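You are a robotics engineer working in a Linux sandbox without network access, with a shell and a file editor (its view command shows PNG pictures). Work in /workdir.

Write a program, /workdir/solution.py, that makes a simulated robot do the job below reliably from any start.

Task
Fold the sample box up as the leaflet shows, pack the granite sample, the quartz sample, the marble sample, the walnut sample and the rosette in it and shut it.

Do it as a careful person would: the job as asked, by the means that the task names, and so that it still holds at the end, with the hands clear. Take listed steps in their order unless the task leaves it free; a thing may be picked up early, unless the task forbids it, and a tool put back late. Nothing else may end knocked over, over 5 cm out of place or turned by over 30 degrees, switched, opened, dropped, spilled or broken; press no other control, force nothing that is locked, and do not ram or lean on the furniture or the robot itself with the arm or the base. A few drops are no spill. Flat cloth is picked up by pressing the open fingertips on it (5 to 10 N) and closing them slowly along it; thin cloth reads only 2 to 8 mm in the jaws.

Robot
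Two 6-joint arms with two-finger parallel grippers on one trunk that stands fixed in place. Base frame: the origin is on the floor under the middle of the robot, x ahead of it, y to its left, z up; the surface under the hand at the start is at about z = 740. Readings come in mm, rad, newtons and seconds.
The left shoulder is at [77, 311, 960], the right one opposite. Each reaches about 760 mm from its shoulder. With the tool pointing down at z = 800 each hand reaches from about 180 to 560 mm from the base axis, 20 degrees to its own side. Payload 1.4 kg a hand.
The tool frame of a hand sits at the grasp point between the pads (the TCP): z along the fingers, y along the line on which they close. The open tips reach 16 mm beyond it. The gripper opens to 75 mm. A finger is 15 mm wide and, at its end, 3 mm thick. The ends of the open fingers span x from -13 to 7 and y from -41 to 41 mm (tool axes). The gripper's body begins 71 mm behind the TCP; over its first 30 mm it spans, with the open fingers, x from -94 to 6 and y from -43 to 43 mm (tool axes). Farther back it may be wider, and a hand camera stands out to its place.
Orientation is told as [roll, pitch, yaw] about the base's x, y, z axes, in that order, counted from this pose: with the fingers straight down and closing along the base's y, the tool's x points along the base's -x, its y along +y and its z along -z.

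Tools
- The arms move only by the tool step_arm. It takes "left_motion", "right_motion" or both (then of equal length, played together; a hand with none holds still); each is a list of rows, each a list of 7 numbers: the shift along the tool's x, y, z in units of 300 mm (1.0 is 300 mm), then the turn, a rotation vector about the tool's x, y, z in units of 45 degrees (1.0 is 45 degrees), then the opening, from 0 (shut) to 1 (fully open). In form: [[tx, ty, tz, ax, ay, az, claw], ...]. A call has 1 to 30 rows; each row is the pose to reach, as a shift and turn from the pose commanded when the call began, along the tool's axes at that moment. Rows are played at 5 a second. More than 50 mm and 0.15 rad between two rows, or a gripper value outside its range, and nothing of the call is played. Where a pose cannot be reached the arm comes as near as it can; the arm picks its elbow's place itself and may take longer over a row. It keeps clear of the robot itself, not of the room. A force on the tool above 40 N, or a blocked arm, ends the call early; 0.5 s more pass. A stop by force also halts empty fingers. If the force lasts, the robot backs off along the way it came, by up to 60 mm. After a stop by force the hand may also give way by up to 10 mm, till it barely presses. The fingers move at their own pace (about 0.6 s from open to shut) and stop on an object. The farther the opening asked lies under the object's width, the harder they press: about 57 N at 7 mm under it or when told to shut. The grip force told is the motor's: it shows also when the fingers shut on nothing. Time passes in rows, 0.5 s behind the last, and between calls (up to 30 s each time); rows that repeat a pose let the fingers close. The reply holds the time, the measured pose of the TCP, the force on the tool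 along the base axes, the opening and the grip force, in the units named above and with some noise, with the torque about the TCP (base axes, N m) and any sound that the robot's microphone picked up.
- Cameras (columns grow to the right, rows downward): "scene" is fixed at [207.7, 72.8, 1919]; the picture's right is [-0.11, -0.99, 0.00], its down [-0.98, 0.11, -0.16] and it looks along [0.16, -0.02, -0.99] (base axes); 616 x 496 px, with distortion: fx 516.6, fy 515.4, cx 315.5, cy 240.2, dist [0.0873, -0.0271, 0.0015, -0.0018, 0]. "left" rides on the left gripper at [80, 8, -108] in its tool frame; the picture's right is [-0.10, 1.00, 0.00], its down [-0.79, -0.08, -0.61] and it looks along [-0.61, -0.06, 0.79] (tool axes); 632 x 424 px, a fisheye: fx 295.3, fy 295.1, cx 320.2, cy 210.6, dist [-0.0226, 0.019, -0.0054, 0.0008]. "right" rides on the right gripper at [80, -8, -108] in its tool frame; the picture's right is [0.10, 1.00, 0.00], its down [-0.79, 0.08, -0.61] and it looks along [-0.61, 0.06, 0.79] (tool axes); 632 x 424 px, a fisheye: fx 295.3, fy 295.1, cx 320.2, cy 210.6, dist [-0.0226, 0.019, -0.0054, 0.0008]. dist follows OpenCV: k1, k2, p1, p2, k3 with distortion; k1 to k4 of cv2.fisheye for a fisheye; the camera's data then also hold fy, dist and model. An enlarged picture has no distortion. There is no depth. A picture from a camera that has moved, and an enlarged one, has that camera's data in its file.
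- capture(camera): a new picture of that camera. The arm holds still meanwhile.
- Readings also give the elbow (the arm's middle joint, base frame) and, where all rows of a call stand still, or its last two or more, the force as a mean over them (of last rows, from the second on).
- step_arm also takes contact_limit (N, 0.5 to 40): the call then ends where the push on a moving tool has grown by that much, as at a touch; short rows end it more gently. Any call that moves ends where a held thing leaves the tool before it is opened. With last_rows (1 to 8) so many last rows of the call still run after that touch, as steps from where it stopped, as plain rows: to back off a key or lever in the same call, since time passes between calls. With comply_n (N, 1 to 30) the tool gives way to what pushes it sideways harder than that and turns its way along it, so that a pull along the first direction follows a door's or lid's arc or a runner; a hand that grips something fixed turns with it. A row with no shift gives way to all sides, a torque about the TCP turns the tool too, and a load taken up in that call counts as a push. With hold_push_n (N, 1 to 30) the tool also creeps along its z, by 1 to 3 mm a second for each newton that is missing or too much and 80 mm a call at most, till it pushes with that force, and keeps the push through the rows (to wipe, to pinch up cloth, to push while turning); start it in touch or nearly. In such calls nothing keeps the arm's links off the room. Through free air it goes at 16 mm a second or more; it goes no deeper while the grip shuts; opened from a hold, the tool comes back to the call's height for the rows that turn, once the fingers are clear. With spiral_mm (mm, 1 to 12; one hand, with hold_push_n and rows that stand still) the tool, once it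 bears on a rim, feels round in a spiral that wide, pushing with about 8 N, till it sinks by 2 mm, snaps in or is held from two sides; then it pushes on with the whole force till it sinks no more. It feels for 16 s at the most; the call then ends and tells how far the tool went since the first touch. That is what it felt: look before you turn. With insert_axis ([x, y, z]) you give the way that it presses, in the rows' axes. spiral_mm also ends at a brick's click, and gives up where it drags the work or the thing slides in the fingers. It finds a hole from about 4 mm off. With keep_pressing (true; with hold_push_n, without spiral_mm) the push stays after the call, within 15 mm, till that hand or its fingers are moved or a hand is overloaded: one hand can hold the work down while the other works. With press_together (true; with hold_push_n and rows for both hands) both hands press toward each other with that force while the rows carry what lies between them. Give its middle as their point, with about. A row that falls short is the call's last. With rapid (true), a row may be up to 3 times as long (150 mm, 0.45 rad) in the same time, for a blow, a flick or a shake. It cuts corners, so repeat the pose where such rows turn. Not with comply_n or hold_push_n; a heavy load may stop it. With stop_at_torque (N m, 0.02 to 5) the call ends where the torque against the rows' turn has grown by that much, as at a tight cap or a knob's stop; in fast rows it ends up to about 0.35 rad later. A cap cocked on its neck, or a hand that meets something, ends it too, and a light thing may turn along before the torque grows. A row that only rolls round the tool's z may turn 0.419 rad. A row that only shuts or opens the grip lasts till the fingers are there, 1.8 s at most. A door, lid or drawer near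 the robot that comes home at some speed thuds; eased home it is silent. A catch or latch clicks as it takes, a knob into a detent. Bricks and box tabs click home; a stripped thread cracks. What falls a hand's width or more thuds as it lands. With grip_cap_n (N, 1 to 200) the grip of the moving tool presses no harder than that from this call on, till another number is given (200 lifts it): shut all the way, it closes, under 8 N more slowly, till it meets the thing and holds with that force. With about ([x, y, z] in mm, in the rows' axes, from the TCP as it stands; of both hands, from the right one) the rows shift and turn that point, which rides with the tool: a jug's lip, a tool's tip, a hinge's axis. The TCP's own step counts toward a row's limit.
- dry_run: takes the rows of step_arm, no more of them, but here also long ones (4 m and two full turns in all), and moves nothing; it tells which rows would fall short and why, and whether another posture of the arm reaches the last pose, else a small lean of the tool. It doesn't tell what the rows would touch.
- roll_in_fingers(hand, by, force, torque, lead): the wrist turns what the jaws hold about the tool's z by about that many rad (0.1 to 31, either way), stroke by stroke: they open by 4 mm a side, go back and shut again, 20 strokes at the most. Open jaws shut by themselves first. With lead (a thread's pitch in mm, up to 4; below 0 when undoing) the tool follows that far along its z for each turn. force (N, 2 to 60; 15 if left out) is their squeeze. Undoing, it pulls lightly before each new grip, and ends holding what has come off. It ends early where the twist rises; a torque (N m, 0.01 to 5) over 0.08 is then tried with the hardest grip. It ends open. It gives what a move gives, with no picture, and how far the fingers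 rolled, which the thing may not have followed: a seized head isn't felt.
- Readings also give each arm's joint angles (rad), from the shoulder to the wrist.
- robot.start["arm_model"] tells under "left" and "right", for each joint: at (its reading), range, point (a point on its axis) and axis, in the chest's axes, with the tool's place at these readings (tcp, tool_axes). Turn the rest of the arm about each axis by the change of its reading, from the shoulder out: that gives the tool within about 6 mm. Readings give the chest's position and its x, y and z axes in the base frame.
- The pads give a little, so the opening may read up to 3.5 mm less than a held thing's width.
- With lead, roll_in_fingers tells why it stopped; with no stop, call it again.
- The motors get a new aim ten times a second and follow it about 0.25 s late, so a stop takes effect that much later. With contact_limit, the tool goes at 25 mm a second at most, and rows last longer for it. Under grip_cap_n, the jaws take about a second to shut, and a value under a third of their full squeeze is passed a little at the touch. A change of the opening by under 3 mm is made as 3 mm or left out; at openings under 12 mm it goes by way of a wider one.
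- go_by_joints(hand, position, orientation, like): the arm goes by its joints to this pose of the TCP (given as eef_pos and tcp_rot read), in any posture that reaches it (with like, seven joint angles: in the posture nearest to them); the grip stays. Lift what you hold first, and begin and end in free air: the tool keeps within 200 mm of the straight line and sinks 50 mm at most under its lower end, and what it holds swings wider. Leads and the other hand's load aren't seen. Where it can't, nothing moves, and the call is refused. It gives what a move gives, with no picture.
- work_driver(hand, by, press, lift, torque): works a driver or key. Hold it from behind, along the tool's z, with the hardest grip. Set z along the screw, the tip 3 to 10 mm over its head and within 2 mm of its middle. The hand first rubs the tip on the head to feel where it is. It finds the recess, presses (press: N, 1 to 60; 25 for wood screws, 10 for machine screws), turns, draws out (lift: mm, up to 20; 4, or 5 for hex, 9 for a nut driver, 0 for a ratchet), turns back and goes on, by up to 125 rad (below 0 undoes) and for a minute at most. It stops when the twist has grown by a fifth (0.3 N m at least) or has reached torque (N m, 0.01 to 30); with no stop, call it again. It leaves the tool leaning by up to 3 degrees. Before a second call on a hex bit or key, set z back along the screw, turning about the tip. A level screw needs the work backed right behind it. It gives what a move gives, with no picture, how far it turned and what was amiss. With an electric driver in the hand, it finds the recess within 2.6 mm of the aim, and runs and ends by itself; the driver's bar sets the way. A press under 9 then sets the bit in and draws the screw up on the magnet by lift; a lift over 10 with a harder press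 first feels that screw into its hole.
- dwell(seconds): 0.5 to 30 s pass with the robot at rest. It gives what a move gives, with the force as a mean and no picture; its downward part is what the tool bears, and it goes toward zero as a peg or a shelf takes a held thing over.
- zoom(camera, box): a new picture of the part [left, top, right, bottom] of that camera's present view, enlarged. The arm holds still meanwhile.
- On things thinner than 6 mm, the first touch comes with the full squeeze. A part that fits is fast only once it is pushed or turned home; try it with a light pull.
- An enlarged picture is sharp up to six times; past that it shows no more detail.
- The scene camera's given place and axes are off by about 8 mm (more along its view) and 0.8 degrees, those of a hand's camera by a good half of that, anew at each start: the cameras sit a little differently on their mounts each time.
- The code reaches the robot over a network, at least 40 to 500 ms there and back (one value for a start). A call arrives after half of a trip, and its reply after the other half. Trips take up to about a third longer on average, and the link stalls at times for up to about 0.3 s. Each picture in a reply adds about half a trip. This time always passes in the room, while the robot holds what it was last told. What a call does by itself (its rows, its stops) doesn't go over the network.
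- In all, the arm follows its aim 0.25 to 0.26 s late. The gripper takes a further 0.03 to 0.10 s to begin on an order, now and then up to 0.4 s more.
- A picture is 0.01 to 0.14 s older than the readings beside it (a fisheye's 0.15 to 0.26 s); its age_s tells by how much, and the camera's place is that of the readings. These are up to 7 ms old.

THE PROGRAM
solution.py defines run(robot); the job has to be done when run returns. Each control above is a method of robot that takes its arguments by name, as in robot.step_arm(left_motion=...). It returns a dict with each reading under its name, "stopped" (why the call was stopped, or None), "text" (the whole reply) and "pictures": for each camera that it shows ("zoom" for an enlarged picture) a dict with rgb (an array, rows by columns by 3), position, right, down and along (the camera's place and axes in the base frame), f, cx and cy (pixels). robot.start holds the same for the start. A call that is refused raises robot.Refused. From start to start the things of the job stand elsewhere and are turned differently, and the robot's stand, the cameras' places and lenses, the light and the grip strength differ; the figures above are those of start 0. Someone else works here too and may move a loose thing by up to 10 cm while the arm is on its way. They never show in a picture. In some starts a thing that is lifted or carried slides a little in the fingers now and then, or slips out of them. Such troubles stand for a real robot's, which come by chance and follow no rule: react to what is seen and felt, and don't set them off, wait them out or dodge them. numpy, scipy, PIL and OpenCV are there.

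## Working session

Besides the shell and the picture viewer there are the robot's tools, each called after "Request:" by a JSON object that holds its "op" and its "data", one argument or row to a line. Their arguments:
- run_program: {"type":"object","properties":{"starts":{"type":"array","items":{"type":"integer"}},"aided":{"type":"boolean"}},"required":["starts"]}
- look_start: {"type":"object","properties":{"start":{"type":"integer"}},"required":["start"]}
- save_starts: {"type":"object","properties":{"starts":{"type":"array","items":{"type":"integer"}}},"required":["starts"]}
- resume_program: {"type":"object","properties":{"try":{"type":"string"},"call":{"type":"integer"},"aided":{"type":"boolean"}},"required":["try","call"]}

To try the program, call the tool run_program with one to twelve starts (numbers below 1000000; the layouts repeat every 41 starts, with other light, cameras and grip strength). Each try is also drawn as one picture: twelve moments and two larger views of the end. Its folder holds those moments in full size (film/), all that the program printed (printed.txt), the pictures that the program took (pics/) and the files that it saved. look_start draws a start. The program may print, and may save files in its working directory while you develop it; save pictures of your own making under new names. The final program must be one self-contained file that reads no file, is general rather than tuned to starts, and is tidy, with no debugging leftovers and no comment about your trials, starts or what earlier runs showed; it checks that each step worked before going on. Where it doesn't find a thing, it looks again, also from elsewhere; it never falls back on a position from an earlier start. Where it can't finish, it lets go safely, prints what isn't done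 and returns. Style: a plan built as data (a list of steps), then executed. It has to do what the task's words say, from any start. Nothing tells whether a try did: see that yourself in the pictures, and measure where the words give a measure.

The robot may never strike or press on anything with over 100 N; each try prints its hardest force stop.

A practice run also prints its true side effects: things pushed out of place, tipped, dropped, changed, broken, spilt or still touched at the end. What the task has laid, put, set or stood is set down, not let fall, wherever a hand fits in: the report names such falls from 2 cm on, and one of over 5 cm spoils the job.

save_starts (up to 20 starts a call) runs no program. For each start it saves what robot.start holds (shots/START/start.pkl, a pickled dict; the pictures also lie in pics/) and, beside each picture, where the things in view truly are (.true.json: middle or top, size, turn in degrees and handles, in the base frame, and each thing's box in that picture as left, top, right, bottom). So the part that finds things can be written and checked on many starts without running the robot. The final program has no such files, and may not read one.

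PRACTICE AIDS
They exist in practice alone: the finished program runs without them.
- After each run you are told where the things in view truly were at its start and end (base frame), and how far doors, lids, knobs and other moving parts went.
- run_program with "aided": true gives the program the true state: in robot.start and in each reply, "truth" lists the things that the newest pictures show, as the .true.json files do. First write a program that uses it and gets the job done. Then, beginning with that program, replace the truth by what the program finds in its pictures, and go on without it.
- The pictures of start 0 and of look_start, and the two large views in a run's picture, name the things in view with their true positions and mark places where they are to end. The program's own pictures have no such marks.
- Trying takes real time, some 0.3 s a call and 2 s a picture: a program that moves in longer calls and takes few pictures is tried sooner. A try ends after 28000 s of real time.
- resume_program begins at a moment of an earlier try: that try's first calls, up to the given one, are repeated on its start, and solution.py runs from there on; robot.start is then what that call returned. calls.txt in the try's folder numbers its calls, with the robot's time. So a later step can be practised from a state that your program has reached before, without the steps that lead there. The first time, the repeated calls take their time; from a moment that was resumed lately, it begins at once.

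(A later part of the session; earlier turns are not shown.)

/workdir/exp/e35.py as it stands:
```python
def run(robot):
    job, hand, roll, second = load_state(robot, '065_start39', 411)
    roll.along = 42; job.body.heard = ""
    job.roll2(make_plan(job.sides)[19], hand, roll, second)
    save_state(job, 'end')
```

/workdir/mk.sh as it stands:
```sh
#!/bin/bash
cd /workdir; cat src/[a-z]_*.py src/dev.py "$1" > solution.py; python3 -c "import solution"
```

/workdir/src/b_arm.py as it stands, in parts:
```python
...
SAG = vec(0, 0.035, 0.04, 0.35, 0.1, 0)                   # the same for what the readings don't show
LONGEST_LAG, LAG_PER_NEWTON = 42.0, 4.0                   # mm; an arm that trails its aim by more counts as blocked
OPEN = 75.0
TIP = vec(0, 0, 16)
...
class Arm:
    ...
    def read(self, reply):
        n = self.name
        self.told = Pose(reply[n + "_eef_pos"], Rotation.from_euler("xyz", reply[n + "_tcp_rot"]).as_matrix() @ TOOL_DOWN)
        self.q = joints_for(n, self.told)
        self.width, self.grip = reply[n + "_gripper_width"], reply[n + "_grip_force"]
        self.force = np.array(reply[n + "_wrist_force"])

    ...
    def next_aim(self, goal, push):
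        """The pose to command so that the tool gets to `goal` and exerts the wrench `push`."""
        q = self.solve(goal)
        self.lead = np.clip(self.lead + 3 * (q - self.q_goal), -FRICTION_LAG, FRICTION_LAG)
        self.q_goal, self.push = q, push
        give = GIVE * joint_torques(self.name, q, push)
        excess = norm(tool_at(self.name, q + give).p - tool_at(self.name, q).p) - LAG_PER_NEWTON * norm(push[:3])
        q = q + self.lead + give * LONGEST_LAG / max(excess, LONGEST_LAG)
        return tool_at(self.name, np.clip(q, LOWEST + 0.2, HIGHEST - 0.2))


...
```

Request:
{"op": "resume_program", "data": {
  "try": "065_start39",
  "call": 411,
  "aided": true
}}

```text
start 39: the program ran to its end; ended at 1036 s after 33 calls; force stops 0; side effects: sample box front is still touched; sample box inner is still touched; picture: runs/069_start39/film.png
truly, at the start (base frame, mm): sample box middle [420.0, -113.0, 741.0], turned -165.0 degrees; granite sample middle [377.0, 186.0, 750.0], turned 70.0 degrees; sample box inside top [420.0, -114.0, 743.0], turned -165.0 degrees; quartz sample middle [477.0, 130.0, 750.0], turned -102.0 degrees; marble sample middle [259.0, 308.0, 750.0], turned 135.0 degrees; walnut sample middle [607.0, 226.0, 749.0], turned -94.0 degrees; rosette middle [506.0, 245.0, 750.0], turned -142.0 degrees; sample box right front ear middle [275.0, -39.0, 741.0], turned to -0.0 degrees (shut 90.0, open 0.0); sample box inner wall middle [378.0, 47.0, 741.0], turned to -0.0 degrees (shut 90.0, open 0.0); sample box right side middle [301.0, -143.0, 741.0], turned to 0.0 degrees (shut 90.0, open 0.0); sample box front wall middle [393.0, -9.0, 741.0], turned to -0.0 degrees (shut 90.0, open 0.0); sample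 box wall top middle [386.0, 19.0, 741.0], turned to -0.0 degrees (shut 90.0, open 0.0); sample box left front ear middle [511.0, 22.0, 741.0], turned to -0.0 degrees (shut 90.0, open 0.0); sample box right back ear middle [328.0, -246.0, 741.0], turned to 0.0 degrees (shut 90.0, open 0.0); sample box back wall middle [447.0, -216.0, 741.0], turned to -0.0 degrees (shut 90.0, open 0.0); sample box left side middle [538.0, -82.0, 741.0], turned to 0.0 degrees (shut 90.0, open 0.0)
truly, at the end (base frame, mm): sample box middle [409.0, -74.0, 751.0], turned -156.0 degrees; granite sample middle [377.0, 186.0, 750.0], turned 70.0 degrees; sample box inside top [410.0, -76.0, 752.0], turned -156.0 degrees; quartz sample middle [477.0, 130.0, 750.0], turned -102.0 degrees; marble sample middle [259.0, 308.0, 750.0], turned 135.0 degrees; walnut sample middle [607.0, 226.0, 749.0], turned -94.0 degrees; rosette middle [506.0, 245.0, 750.0], turned -142.0 degrees; sample box wall top middle [376.0, 0.0, 814.0], turned to 30.7 degrees (shut 90.0, open 0.0); sample box inner wall middle [386.0, -23.0, 808.0], turned to 83.1 degrees (shut 90.0, open 0.0); sample box right front ear middle [315.0, -34.0, 788.0], turned to 88.2 degrees (shut 90.0, open 0.0); sample box front wall middle [376.0, 0.0, 786.0], turned to 81.0 degrees (shut 90.0, open 0.0); sample box right side middle [320.0, -118.0, 776.0], turned to 84.3 degrees (shut 90.0, open 0.0); sample box left side middle [501.0, -37.0, 776.0], turned to 84.3 degrees (shut 90.0, open 0.0); sample box right back ear middle [380.0, -182.0, 769.0], turned to 80.6 degrees (shut 90.0, open 0.0); sample box back wall middle [451.0, -167.0, 757.0], turned to 43.2 degrees (shut 90.0, open 0.0); sample box left back ear middle [509.0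, -123.0, 769.0], turned to 80.6 degrees (shut 90.0, open 0.0)
truly, parts that move: sample box right front ear turns from 90 (shut) to 0 (open) degrees: -0 at the start, -0 to 91 on the way, 88.2 at the end; sample box inner wall turns from 90 (shut) to 0 (open) degrees: -0 at the start, -0 to 123.1 on the way, 83.1 at the end; sample box right side turns from 90 (shut) to 0 (open) degrees: 0 at the start, 0 to 92 on the way, 84.3 at the end; sample box front wall turns from 90 (shut) to 0 (open) degrees: -0 at the start, -0 to 90.7 on the way, 81 at the end; sample box wall top turns from 90 (shut) to 0 (open) degrees: -0 at the start, -0 to 50.6 on the way, 30.7 at the end; sample box left front ear turns from 90 (shut) to 0 (open) degrees: -0 at the start, -0 to -0 on the way, -0 at the end; sample box right back ear turns from 90 (shut) to 0 (open) degrees: 0 at the start, 0 to 88.7 on the way, 80.6 at the end; sample box back wall turns from 90 (shut) to 0 (open) degrees: -0 at the start, -0 to 47.3 on the way, 43.2 at the end
2.3] goal [ 42.  -47.3  55.1] F [ 0.5  0.3 14.7] w 39.1 g 6 off 78/0.22
#418 left pushed 16: box [418, -88, 741] y206 t0 IW=95 WT=4 RFE=90 FW=90 RS=79 LS=80 RBE=76 BW=45 LBE=77 RW=63
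l tip [ 38.2 -48.6  39.6] goal [ 42.  -49.8  47.4] F [-0.6  3.4 22.5] w 36.2 g 12 off 108/0.32
#421 left pushed 24: box [418, -88, 741] y206 t0 WT=10 IW=107 RFE=90 FW=90 RS=81 LS=82 RBE=78 BW=45 LBE=79 RW=63
l tip [ 38.7 -54.8  32.4] goal [ 42.  -56.9  34.6] F [ 0.  1. 23.] w 28.2 g 7 off 108/0.30
#424 left pushed 24: box [418, -88, 741] y206 t0 WT=20 IW=114 RFE=90 FW=90 RS=84 LS=84 RBE=81 BW=45 LBE=81 RW=63
l tip [ 41.6 -63.5  29. ] goal [ 42.  -69.   16.7] F [ 0.3 -3.6 25.5] w 17.2 g 53 off 90/0.18
#426 left squeezed : box [418, -88, 741] y206 t0 WT=40 IW=118 RFE=90 FW=90 RS=86 LS=86 RBE=83 BW=45 LBE=83 RW=63
  <428 step_arm of 4 rows: stopped in row 4 (left hand): the arm was blocked; the commanded pose is no | >
l tip [ 42.3 -67.8  33.7] goal [ 43.5 -68.2  35.3] F [ 0.7 -2.8  3. ] w 11.5 g 6 off 2/0.01
#430 left pressed : box [417, -89, 742] y206 t0 WT=50 IW=121 RFE=90 FW=90 RS=88 LS=88 RBE=84 BW=44 LBE=84
l tip [ 42.3 -67.8  33.5] goal [ 43.5 -68.2  35.3] F [ 1.  -1.7  4.9] w 11.5 g 6 off 2/0.01
#432 left pressed : box [418, -89, 742] y206 t0 WT=50 IW=121 RFE=90 FW=90 RS=88 LS=88 RBE=84 BW=44 LBE=84
l tip [ 42.3 -67.8  33.4] goal [ 43.5 -68.2  35.3] F [ 0.2 -2.   4. ] w 11.5 g 7 off 2/0.01
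#434 left pressed : box [418, -89, 742] y206 t0 WT=50 IW=121 RFE=90 FW=90 RS=88 LS=88 RBE=84 BW=44 LBE=84
l tip [ 42.2 -67.8  33.3] goal [ 43.5 -68.2  35.3] F [ 1.2 -1.7  4.8] w 11.5 g 6 off 2/0.01
#436 left pressed : box [418, -89, 742] y206 t0 WT=50 IW=121 RFE=90 FW=90 RS=88 LS=88 RBE=84 BW=44 LBE=84
l tip [ 42.2 -67.8  33.2] goal [ 43.5 -68.2  35.3] F [ 0.1 -3.   4.1] w 11.5 g 6 off 2/0.01
#438 left pressed : box [418, -89, 742] y206 t0 WT=50 IW=121 RFE=90 FW=90 RS=88 LS=88 RBE=84 BW=44 LBE=84
l tip [ 42.1 -67.8  33.2] goal [ 43.5 -68.2  35.3] F [ 1.3 -1.9  4.2] w 11.5 g 6 off 2/0.01
#440 left pressed : box [418, -89, 742] y206 t0 WT=50 IW=121 RFE=90 FW=90 RS=88 LS=88 RBE=84 BW=44 LBE=84
l tip [ 42.1 -67.8  33.2] goal [ 43.5 -68.2  35.3] F [ 1.  -2.4  3.8] w 11.5 g 6 off 2/0.01
#442 left pressed : box [418, -89, 742] y206 t0 WT=50 IW=121 RFE=90 FW=90 RS=88 LS=88 RBE=84 BW=44 LBE=84
#444 left {'front wall': 90, 'wall top': 85, 'inner wall': 95, 'right side': 89, 'left side': 89}: box [409, -74, 751] y204 t7 WT=31 IW=83 RFE=88 FW=81 RS=84 LS=84 RBE=81 BW=43 LBE=81
[state 444 t=-1] end
```

```bash
cd /workdir && python3 - <<'E'
p='src/b_arm.py'; s=open(p).read()
s=s.replace("""        q = q + self.lead + give * LONGEST_LAG / max(excess, LONGEST_LAG)
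""","""        q = q + self.lead + give / max(1, excess / LONGEST_LAG, np.abs(give[:3]).max() / WIDEST_LAG)
""")
s=s.replace("""LONGEST_LAG, LAG_PER_NEWTON = 42.0, 4.0                   # mm; an arm that trails its aim by more counts as blocked
""","""LONGEST_LAG, LAG_PER_NEWTON = 42.0, 4.0                   # mm; an arm that trails its aim by more counts as blocked,
WIDEST_LAG = 8.4                                          # and so does one whose big joints trail by more degrees
""")
open(p,'w').write(s)
E
./mk.sh exp/e35.py
```

```text
(no output)
```

Request:
{"op": "resume_program", "data": {
  "try": "065_start39",
  "call": 411,
  "aided": true
}}

```text
start 39: the program ran to its end; ended at 1037 s after 33 calls; force stops 0; side effects: sample box front is still touched; sample box inner is still touched; picture: runs/070_start39/film.png
truly, at the start (base frame, mm): sample box middle [420.0, -113.0, 741.0], turned -165.0 degrees; granite sample middle [377.0, 186.0, 750.0], turned 70.0 degrees; sample box inside top [420.0, -114.0, 743.0], turned -165.0 degrees; quartz sample middle [477.0, 130.0, 750.0], turned -102.0 degrees; marble sample middle [259.0, 308.0, 750.0], turned 135.0 degrees; walnut sample middle [607.0, 226.0, 749.0], turned -94.0 degrees; rosette middle [506.0, 245.0, 750.0], turned -142.0 degrees; sample box right front ear middle [275.0, -39.0, 741.0], turned to -0.0 degrees (shut 90.0, open 0.0); sample box inner wall middle [378.0, 47.0, 741.0], turned to -0.0 degrees (shut 90.0, open 0.0); sample box right side middle [301.0, -143.0, 741.0], turned to 0.0 degrees (shut 90.0, open 0.0); sample box front wall middle [393.0, -9.0, 741.0], turned to -0.0 degrees (shut 90.0, open 0.0); sample box wall top middle [386.0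, 19.0, 741.0], turned to -0.0 degrees (shut 90.0, open 0.0); sample box left front ear middle [511.0, 22.0, 741.0], turned to -0.0 degrees (shut 90.0, open 0.0); sample box right back ear middle [328.0, -246.0, 741.0], turned to 0.0 degrees (shut 90.0, open 0.0); sample box back wall middle [447.0, -216.0, 741.0], turned to -0.0 degrees (shut 90.0, open 0.0); sample box left side middle [538.0, -82.0, 741.0], turned to 0.0 degrees (shut 90.0, open 0.0)
truly, at the end (base frame, mm): sample box middle [409.0, -73.0, 760.0], turned -155.0 degrees; granite sample middle [377.0, 186.0, 750.0], turned 70.0 degrees; sample box inside top [410.0, -75.0, 761.0], turned -155.0 degrees; quartz sample middle [477.0, 130.0, 750.0], turned -102.0 degrees; marble sample middle [259.0, 308.0, 750.0], turned 135.0 degrees; walnut sample middle [607.0, 226.0, 749.0], turned -94.0 degrees; rosette middle [506.0, 245.0, 750.0], turned -142.0 degrees; sample box wall top middle [378.0, -6.0, 832.0], turned to 40.4 degrees (shut 90.0, open 0.0); sample box inner wall middle [388.0, -28.0, 823.0], turned to 73.4 degrees (shut 90.0, open 0.0); sample box right front ear middle [316.0, -38.0, 805.0], turned to 88.1 degrees (shut 90.0, open 0.0); sample box front wall middle [377.0, -2.0, 804.0], turned to 79.8 degrees (shut 90.0, open 0.0); sample box right side middle [322.0, -120.0, 785.0], turned to 85.0 degrees (shut 90.0, open 0.0); sample box left side middle [501.0, -38.0, 785.0], turned to 85.0 degrees (shut 90.0, open 0.0); sample box right back ear middle [381.0, -182.0, 768.0], turned to 80.6 degrees (shut 90.0, open 0.0); sample box back wall middle [452.0, -166.0, 753.0], turned to 40.9 degrees (shut 90.0, open 0.0); sample box left back ear middle [510.0, -123.0, 768.0], turned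 to 80.6 degrees (shut 90.0, open 0.0)
truly, parts that move: sample box right front ear turns from 90 (shut) to 0 (open) degrees: -0 at the start, -0 to 91 on the way, 88.1 at the end; sample box inner wall turns from 90 (shut) to 0 (open) degrees: -0 at the start, -0 to 123.1 on the way, 73.4 at the end; sample box right side turns from 90 (shut) to 0 (open) degrees: 0 at the start, 0 to 92 on the way, 85 at the end; sample box front wall turns from 90 (shut) to 0 (open) degrees: -0 at the start, -0 to 90.7 on the way, 79.8 at the end; sample box wall top turns from 90 (shut) to 0 (open) degrees: -0 at the start, -0 to 69.9 on the way, 40.4 at the end; sample box left front ear turns from 90 (shut) to 0 (open) degrees: -0 at the start, -0 to -0 on the way, -0 at the end; sample box right back ear turns from 90 (shut) to 0 (open) degrees: 0 at the start, 0 to 88.7 on the way, 80.6 at the end; sample box back wall turns from 90 (shut) to 0 (open) degrees: -0 at the start, -0 to 47.3 on the way, 40.9 at the end
418, -88, 741] y206 t0 RS=92 WT=4 IW=73 RFE=90 FW=90 RBE=89 BW=47 RW=63 LS=75
l tip [ 38.  -44.8  52.3] goal [ 42.  -47.3  55.1] F [ 0.5  0.3 14.7] w 39.1 g 6 off 78/0.22
#418 left pushed 16: box [418, -88, 741] y206 t0 IW=95 WT=4 RFE=90 FW=90 RS=79 LS=80 RBE=76 BW=45 LBE=77 RW=63
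l tip [ 38.2 -48.6  39.6] goal [ 42.  -49.8  47.4] F [-0.6  3.4 22.5] w 36.2 g 12 off 108/0.32
#421 left pushed 24: box [418, -88, 741] y206 t0 WT=10 IW=107 RFE=90 FW=90 RS=81 LS=82 RBE=78 BW=45 LBE=79 RW=63
l tip [ 38.7 -54.8  32.4] goal [ 42.  -56.9  34.6] F [ 0.  1. 23.] w 28.2 g 7 off 108/0.30
#424 left pushed 24: box [418, -88, 741] y206 t0 WT=20 IW=114 RFE=90 FW=90 RS=84 LS=84 RBE=81 BW=45 LBE=81 RW=63
l tip [ 41.6 -63.5  29. ] goal [ 42.  -69.   16.7] F [ 0.3 -3.6 25.5] w 17.2 g 53 off 90/0.18
#426 left squeezed : box [418, -88, 741] y206 t0 WT=40 IW=118 RFE=90 FW=90 RS=86 LS=86 RBE=83 BW=45 LBE=83 RW=63
l tip [ 42.6 -69.3  24.9] goal [ 42.  -72.1  16.7] F [-1.7  2.5 27. ] w 11.0 g 7 off 97/0.19
#430 left pressed : box [419, -89, 742] y207 t0 WT=55 IW=119 RFE=90 FW=90 RS=88 LS=88 RBE=84 BW=44 LBE=84
l tip [ 42.7 -69.4  24.7] goal [ 42.  -72.1  16.7] F [-2.8  1.1 26.3] w 10.9 g 7 off 97/0.19
#432 left pressed : box [419, -89, 742] y207 t0 WT=57 IW=117 RFE=90 FW=90 RS=88 LS=88 RBE=84 BW=44 LBE=84
l tip [ 42.7 -69.1  24.6] goal [ 42.  -72.1  16.7] F [-1.9  1.6 26.5] w 10.9 g 7 off 97/0.18
#434 left pressed : box [419, -89, 742] y207 t0 WT=60 IW=115 RFE=90 FW=90 RS=88 LS=88 RBE=84 BW=44 LBE=84
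l tip [ 42.7 -69.2  24.2] goal [ 42.  -72.1  16.7] F [-2.3  2.4 25.7] w 11.0 g 7 off 97/0.18
#436 left pressed : box [419, -89, 742] y207 t0 WT=64 IW=112 RFE=90 FW=90 RS=88 LS=88 RBE=85 BW=44 LBE=85
l tip [ 42.6 -69.7  23.7] goal [ 42.  -72.1  16.7] F [-1.9  1.7 26.5] w 10.9 g 7 off 96/0.19
#438 left pressed : box [419, -88, 742] y207 t0 WT=68 IW=109 RFE=90 FW=90 RS=88 LS=88 RBE=85 BW=44 LBE=85
l tip [ 42.6 -69.7  23.4] goal [ 42.  -72.1  16.7] F [-2.1  1.9 27.2] w 10.9 g 7 off 96/0.19
#440 left pressed : box [419, -88, 742] y207 t0 WT=70 IW=107 RFE=90 FW=90 RS=88 LS=88 RBE=85 BW=44 LBE=85
l tip [ 42.6 -69.7  23.4] goal [ 42.  -72.2  16.7] F [-1.4  1.7 26.3] w 10.8 g 7 off 96/0.19
#442 left pressed : box [419, -88, 742] y207 t0 WT=70 IW=107 RFE=90 FW=90 RS=88 LS=88 RBE=85 BW=44 LBE=85
#444 left {'front wall': 90, 'wall top': 85, 'inner wall': 95, 'right side': 89, 'left side': 89}: box [409, -73, 760] y205 t13 WT=40 IW=74 RFE=88 FW=80 RS=85 LS=85 RBE=81 BW=41 LBE=81
[state 444 t=-1] end
```

```bash
cd /workdir && wc -l src/*.py && cat mk.sh
```

```text
  198 src/a_base.py
  173 src/b_arm.py
   97 src/c_box.py
  119 src/d_view.py
  142 src/dev.py
  470 src/e_strokes.py
  214 src/f_room.py
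    5 src/g_eyes.py
  270 src/h_job.py
 1688 total
#!/bin/bash
cd /workdir; cat src/[a-z]_*.py src/dev.py "$1" > solution.py; python3 -c "import solution"
```

```bash
cd /workdir && cat src/a_base.py src/b_arm.py
```

```text
from itertools import groupby, product

import numpy as np
import cv2
from scipy import ndimage
from scipy.optimize import least_squares
from scipy.sparse import csgraph, csr_matrix
from scipy.spatial.transform import Rotation

HANDS = ("left", "right")
OTHER = {"left": "right", "right": "left"}
TABLE_Z = 740.0
UP = np.array([0.0, 0.0, 1.0])
TOOL_DOWN = np.diag([-1.0, 1.0, -1.0])


class Trouble(Exception):
    """A step did not work."""


# ---------------------------------------------------------------- geometry

def vec(*v):
    return np.array(v, float)


def unit(v):
    v = np.asarray(v, float)
    return v / np.linalg.norm(v, axis=-1, keepdims=True)


def norm(v):
    return np.linalg.norm(v, axis=-1)


def sin(deg):
    return np.sin(np.radians(deg))


def cos(deg):
    return np.cos(np.radians(deg))


def wrap(deg, period=360.0):
    return (deg + period / 2) % period - period / 2


def rot(v):
    """Rotation matrix of a rotation vector."""
    return cv2.Rodrigues(np.asarray(v, float))[0]


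def log_rot(R):
    return Rotation.from_matrix(R).as_rotvec()


def about(axis, deg):
    """Rotation matrices about a unit axis, for one angle or an array of them."""
    K = np.cross(np.eye(3), axis)
    deg = np.asarray(deg, float)[..., None, None]
    return np.eye(3) + sin(deg) * K + (1 - cos(deg)) * (K @ K)


def rx(deg):
    return about((1, 0, 0), deg)


def ry(deg):
    return about((0, 1, 0), deg)


def rz(deg):
    return about((0, 0, 1), deg)


class Pose:
    """A place and a set of axes, or an array of them. `a @ b` chains poses, `a @ points` maps points."""

    def __init__(self, p=(0, 0, 0), R=None):
        self.p = np.array(p, float)
        self.R = np.eye(3) if R is None else np.array(R, float)

    @staticmethod
    def stack(poses):
        return Pose([a.p for a in poses], [a.R for a in poses])

    def __getitem__(self, index):
        return Pose(self.p[index], self.R[index])

    def __matmul__(self, other):
        if isinstance(other, Pose):
            return Pose(self @ other.p, self.R @ other.R)
        if self.R.ndim == 2:
            return np.asarray(other, float) @ self.R.T + self.p
        return np.einsum("...ij,...j->...i", self.R, np.asarray(other, float)) + self.p

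    def spread(self, points):
        """All points mapped by each pose."""
        return points @ np.swapaxes(self.R, -1, -2) + self.p[..., None, :]

    def inv(self):
        back = np.swapaxes(self.R, -1, -2)
        return Pose(-np.einsum("...ij,...j->...i", back, self.p), back)

    def shifted(self, d):
        return Pose(self.p + d, self.R)

    def towards(self, other, t):
        return Pose(self.p + t * (other.p - self.p), rot(t * log_rot(other.R @ self.R.T)) @ self.R)

    def yaw(self):
        return np.degrees(np.arctan2(self.R[..., 1, 0], self.R[..., 0, 0]))


def turn_about(point, R):
    point = np.asarray(point, float)
    return Pose(point - R @ point, R)


def on_table(x, y, yaw):
    return Pose(np.stack([x, y, np.full_like(x, TABLE_Z, float)], -1), rz(yaw))


def nudge(pose, x):
    return pose @ Pose(x[:3], rot(x[3:6]))


# -------------------------------------------------------------- kinematics
# Joints, in degrees and alike for both arms: azimuth, shoulder, elbow, wrist pitch, wrist swing, roll.

SHOULDER = {"left": vec(60, 300, 960), "right": vec(60, -300, 960)}
SHOULDER_OUT, UPPER_ARM, FOREARM, WRIST_LINK = 20.0, 264.0, np.hypot(245, 60), 74.0
FOREARM_KINK = np.degrees(np.arctan2(60, 245))
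WRIST_TO_TCP = vec(44, 0, 166.3)
LOWEST = vec(-145, -88, FOREARM_KINK + 12, -88, -88, -118)
HIGHEST = vec(145, 118, 175, 88, 88, 118)
LINK_MASS = vec(1.47, 0.98, 0.47, 0.40, 0.70)


def arm_points(hand, q):
    """The shoulder, the elbow and the two joints of the wrist."""
    pitch = np.cumsum(q[..., 1:4], -1) - (0, FOREARM_KINK, 0)
    links = vec(UPPER_ARM, FOREARM, WRIST_LINK)
    start = np.zeros_like(q[..., :1])
    out = SHOULDER_OUT + np.concatenate([start, np.cumsum(links * sin(pitch), -1)], -1)
    high = np.concatenate([start, np.cumsum(links * cos(pitch), -1)], -1)
    return SHOULDER[hand] + np.stack([out * cos(q[..., :1]), out * sin(q[..., :1]), high], -1)


def tool_at(hand, q):
    R = rz(q[..., 0]) @ ry(q[..., 1:4].sum(-1)) @ rx(q[..., 4]) @ rz(q[..., 5])
    return Pose(arm_points(hand, q)[..., 3, :] + R @ WRIST_TO_TCP, R)


def joints_for(hand, pose):
    """The joints for a pose; where it is too far, the elbow comes out below its range."""
    w = pose.p - pose.R @ WRIST_TO_TCP - SHOULDER[hand]
    azimuth = np.degrees(np.arctan2(w[..., 1], w[..., 0]))
    R = rz(-azimuth) @ pose.R
    swing = -np.degrees(np.arcsin(np.clip(R[..., 1, 2], -1, 1)))
    pitch = np.degrees(np.arctan2(R[..., 0, 2], R[..., 2, 2])) % 360
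    across = R[..., 0, :] * cos(pitch)[..., None] - R[..., 2, :] * sin(pitch)[..., None]
    roll = np.degrees(np.arctan2(-across[..., 1], across[..., 0]))
    out = norm(w[..., :2]) - SHOULDER_OUT - WRIST_LINK * sin(pitch)
    high = w[..., 2] - WRIST_LINK * cos(pitch)
    c = (out ** 2 + high ** 2 - UPPER_ARM ** 2 - FOREARM ** 2) / (2 * UPPER_ARM * FOREARM)
    bend = np.degrees(np.arccos(np.clip(c, -1, 1)))
    shoulder = np.degrees(np.arctan2(out, high) - np.arctan2(FOREARM * sin(bend), UPPER_ARM + FOREARM * cos(bend)))
    elbow = bend + FOREARM_KINK
    return np.stack([azimuth, shoulder, elbow - 60 * np.maximum(c - 1, 0), pitch - shoulder - elbow, swing, roll], -1)


def joint_room(q):
    """How far (degrees) the nearest joint is from the end of its range."""
    return np.minimum(q - LOWEST, HIGHEST - q).min(-1)


def joint_axes(hand, q):
    """A point on each joint's axis, and the axis."""
    points, R = arm_points(hand, q), rz(q[..., 0]) @ ry(q[..., 1:4].sum(-1))
    points = points[..., [0, 0, 1, 2, 3, 3], :]
    points[..., 0, :] = SHOULDER[hand]
    level = R[..., 1]
    return points, np.stack([UP + 0 * level, level, level, level, R[..., 0], (R @ rx(q[..., 4]))[..., 2]], -2)


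def joint_torques(hand, q, wrench):
    """What the joints bear (N m) of a force (N) and torque (N mm) at the TCP."""
    points, axes = joint_axes(hand, q)
    lever = tool_at(hand, q).p[..., None, :] - points
    return (axes * (np.cross(lever, wrench[..., None, :3]) + wrench[..., None, 3:])).sum(-1) / 1000


def weight_torques(hand, q):
    points, axes = joint_axes(hand, q)
    middles = np.r_[(points[1:5] + points[2:6]) / 2, [tool_at(hand, q) @ (-40, 0, -90)]]
    pull = np.outer(LINK_MASS, -9.81e-3 * UP)
    return np.array([0.0] + [axes[i] @ np.cross(middles[i - 1:] - points[i], pull[i - 1:]).sum(0) for i in range(1, 6)])


# ------------------------------------------------------------------ motion

FRICTION_LAG = vec(0.17, 0.36, 0.23, 0.17, 0.23, 0.17)    # degrees that a joint trails its aim
GIVE = np.degrees(1 / vec(80, 80, 80, 10, 10, 10))        # degrees per N m that a joint yields
SAG = vec(0, 0.035, 0.04, 0.35, 0.1, 0)                   # the same for what the readings don't show
LONGEST_LAG, LAG_PER_NEWTON = 42.0, 4.0                   # mm; an arm that trails its aim by more counts as blocked,
WIDEST_LAG = 8.4                                          # and so does one whose big joints trail by more degrees
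OPEN = 75.0
TIP = vec(0, 0, 16)
NO_PUSH = np.zeros(6)


def camera_pose(picture):
    R = np.c_[picture["right"], picture["down"], picture["along"]]
    return Pose(picture["position"], Rotation.from_matrix(R).as_matrix())


class Arm:
    """One arm. Poses are true ones: the readings corrected by the calibration."""

    def __init__(self, name, start):
        self.name = name
        self.offset = np.zeros(6)
        self.read(start)
        self.mount_told = self.told.inv() @ camera_pose(start["pictures"][name])
        self.mount = self.mount_told
        self.gap, self.in_doubt = OPEN, False
        self.aim_at_reading()

    def read(self, reply):
        n = self.name
        self.told = Pose(reply[n + "_eef_pos"], Rotation.from_euler("xyz", reply[n + "_tcp_rot"]).as_matrix() @ TOOL_DOWN)
        self.q = joints_for(n, self.told)
        self.width, self.grip = reply[n + "_gripper_width"], reply[n + "_grip_force"]
        self.force = np.array(reply[n + "_wrist_force"])

    def aim_at_reading(self):
        self.aim, self.q_goal, self.lead, self.push = self.told, self.q, np.zeros(6), NO_PUSH

    def recover_aim(self):
        """At rest in free air: where the arm is well off its goal after a stop, so is the commanded pose."""
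        off = tool_at(self.name, self.q_goal).inv() @ self.told
        if norm(off.p) > 3.5 or norm(log_rot(off.R)) > 0.025:
            self.aim = self.aim @ off
        self.in_doubt = False

    def bend(self, q):
        return self.offset + SAG * weight_torques(self.name, q)

    def pose_at(self, q):
        return tool_at(self.name, q + self.bend(q))

    @property
    def pose(self):
        return self.pose_at(self.q)

    @property
    def goal(self):
        return self.pose_at(self.q_goal)

    def solve(self, goal):
        """The joint readings at which the tool truly has this pose."""
        q = joints_for(self.name, goal)
        return q - self.bend(q)

    def next_aim(self, goal, push):
        """The pose to command so that the tool gets to `goal` and exerts the wrench `push`."""
        q = self.solve(goal)
        self.lead = np.clip(self.lead + 3 * (q - self.q_goal), -FRICTION_LAG, FRICTION_LAG)
        self.q_goal, self.push = q, push
        give = GIVE * joint_torques(self.name, q, push)
        excess = norm(tool_at(self.name, q + give).p - tool_at(self.name, q).p) - LAG_PER_NEWTON * norm(push[:3])
        q = q + self.lead + give / max(1, excess / LONGEST_LAG, np.abs(give[:3]).max() / WIDEST_LAG)
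        return tool_at(self.name, np.clip(q, LOWEST + 0.2, HIGHEST - 0.2))


class To:
    """A waypoint: pose, opening (mm) and loads; what is left out stays as it was.

    A load is a force (N) that the tool is to exert and the point of the tool where it does so."""

    def __init__(self, pose=None, gap=None, loads=None, speed=150.0, rows=1):
        self.pose, self.gap, self.loads, self.speed, self.rows = pose, gap, loads, speed, rows

    def placed(self, frame):
        return To(self.pose and frame @ self.pose, self.gap,
                  self.loads and [(frame.R @ force, point) for force, point in self.loads], self.speed, self.rows)

    def wrench(self, pose):
        return sum((np.r_[force, np.cross(pose.R @ point, force)] for force, point in self.loads), NO_PUSH)


class Body:
    """Both arms and the cameras."""

    def __init__(self, robot):
        self.robot = robot
        self.arms = {h: Arm(h, robot.start) for h in HANDS}
        self.heard = ""

    def take(self, reply):
        self.heard += str(reply.get("heard") or "")
        for arm in self.arms.values():
            arm.read(reply)
        return reply

    def wait(self, seconds):
        self.take(self.robot.dwell(seconds=seconds))

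    @staticmethod
    def rows_of(arm, way):
        pose, gap, push, rows = arm.goal, arm.gap, arm.push, []
        for to in way:
            end = to.pose or pose
            end_gap = gap if to.gap is None else float(np.clip(to.gap, 0, OPEN))
            end_push = push if to.loads is None else to.wrench(end)
            travel = max(norm(end.p - pose.p), norm((end_push - push)[:3]) * 2.5)
            turn = norm(log_rot(end.R @ pose.R.T))
            n = int(np.ceil(max(to.rows, travel / (to.speed / 5), turn / (to.speed / 1500)) - 1e-6))
            for t in np.arange(1, n + 1) / n:
                rows.append((pose.towards(end, t), gap + t * (end_gap - gap), push + t * (end_push - push)))
            pose, gap, push = end, end_gap, end_push
        return rows

    def move(self, ways, frame=None, **options):
        """Plays waypoints, {hand: [waypoint, ...]}, given in `frame`; returns why it was stopped, or None."""
        rows = {h: self.rows_of(self.arms[h], [to.placed(frame) if frame else to for to in way]) for h, way in ways.items()}
        longest = vec(47, 0.14) * (3 if options.get("rapid") else 1)
        aims = [{h: (self.arms[h].aim, self.arms[h].gap) for h in rows}]
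        for i in range(max(len(r) for r in rows.values())):
            last, new = aims[-1], {}
            for h, r in rows.items():
                pose, gap, push = r[min(i, len(r) - 1)]
                new[h] = (self.arms[h].next_aim(pose, push), gap)
            steps = [last[h][0].inv() @ new[h][0] for h in rows]
            n = int(max((vec(norm(d.p), norm(log_rot(d.R))) / longest).max() for d in steps)) + 1
            aims += [{h: (last[h][0].towards(new[h][0], k / n), new[h][1]) for h in rows} for k in range(1, n + 1)]
        for first in range(1, len(aims), 30):
            motion = {}
            for h in rows:
                arm = self.arms[h]
                origin, motion[h + "_motion"] = arm.aim.inv(), []
                for arm.aim, arm.gap in (row[h] for row in aims[first:first + 30]):
                    d = origin @ arm.aim
                    motion[h + "_motion"].append([*(d.p / 300), *(log_rot(d.R) / (np.pi / 4)), arm.gap / OPEN])
            reply = self.take(self.robot.step_arm(**motion, **options))
            for h in rows:
                self.arms[h].in_doubt |= any("out of reach" in key for key in reply)
            if reply["stopped"]:
                for arm in self.arms.values():
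                    arm.in_doubt = True
                    arm.aim_at_reading()
                return reply["stopped"]
        return None

    def swing(self, hand, stops, gap=None):
        """Waypoints that take the arm by its joints through the joint angles `stops`."""
        arm, way = self.arms[hand], []
        q = arm.q_goal
        for end in np.clip(stops, LOWEST + 1, HIGHEST - 1):
            poses = tool_at(hand, q + np.outer(np.linspace(0, 1, 9), end - q))
            turn = sum(norm(log_rot(b @ a.T)) for a, b in zip(poses.R, poses.R[1:]))
            n = int(np.ceil(max(norm(np.diff(poses.p, axis=0)).sum() / 70, turn / 0.26)))
            way += [To(arm.pose_at(q + (end - q) * k / n), gap, [], speed=1000) for k in range(1, n + 1)]
            q = end
        return way

    def look(self, hand):
        """A picture of a hand's camera, placed by the calibration."""
        arm = self.arms[hand]
        return View(self.robot.capture(camera=hand)["pictures"][hand], arm.pose @ arm.mount)
```

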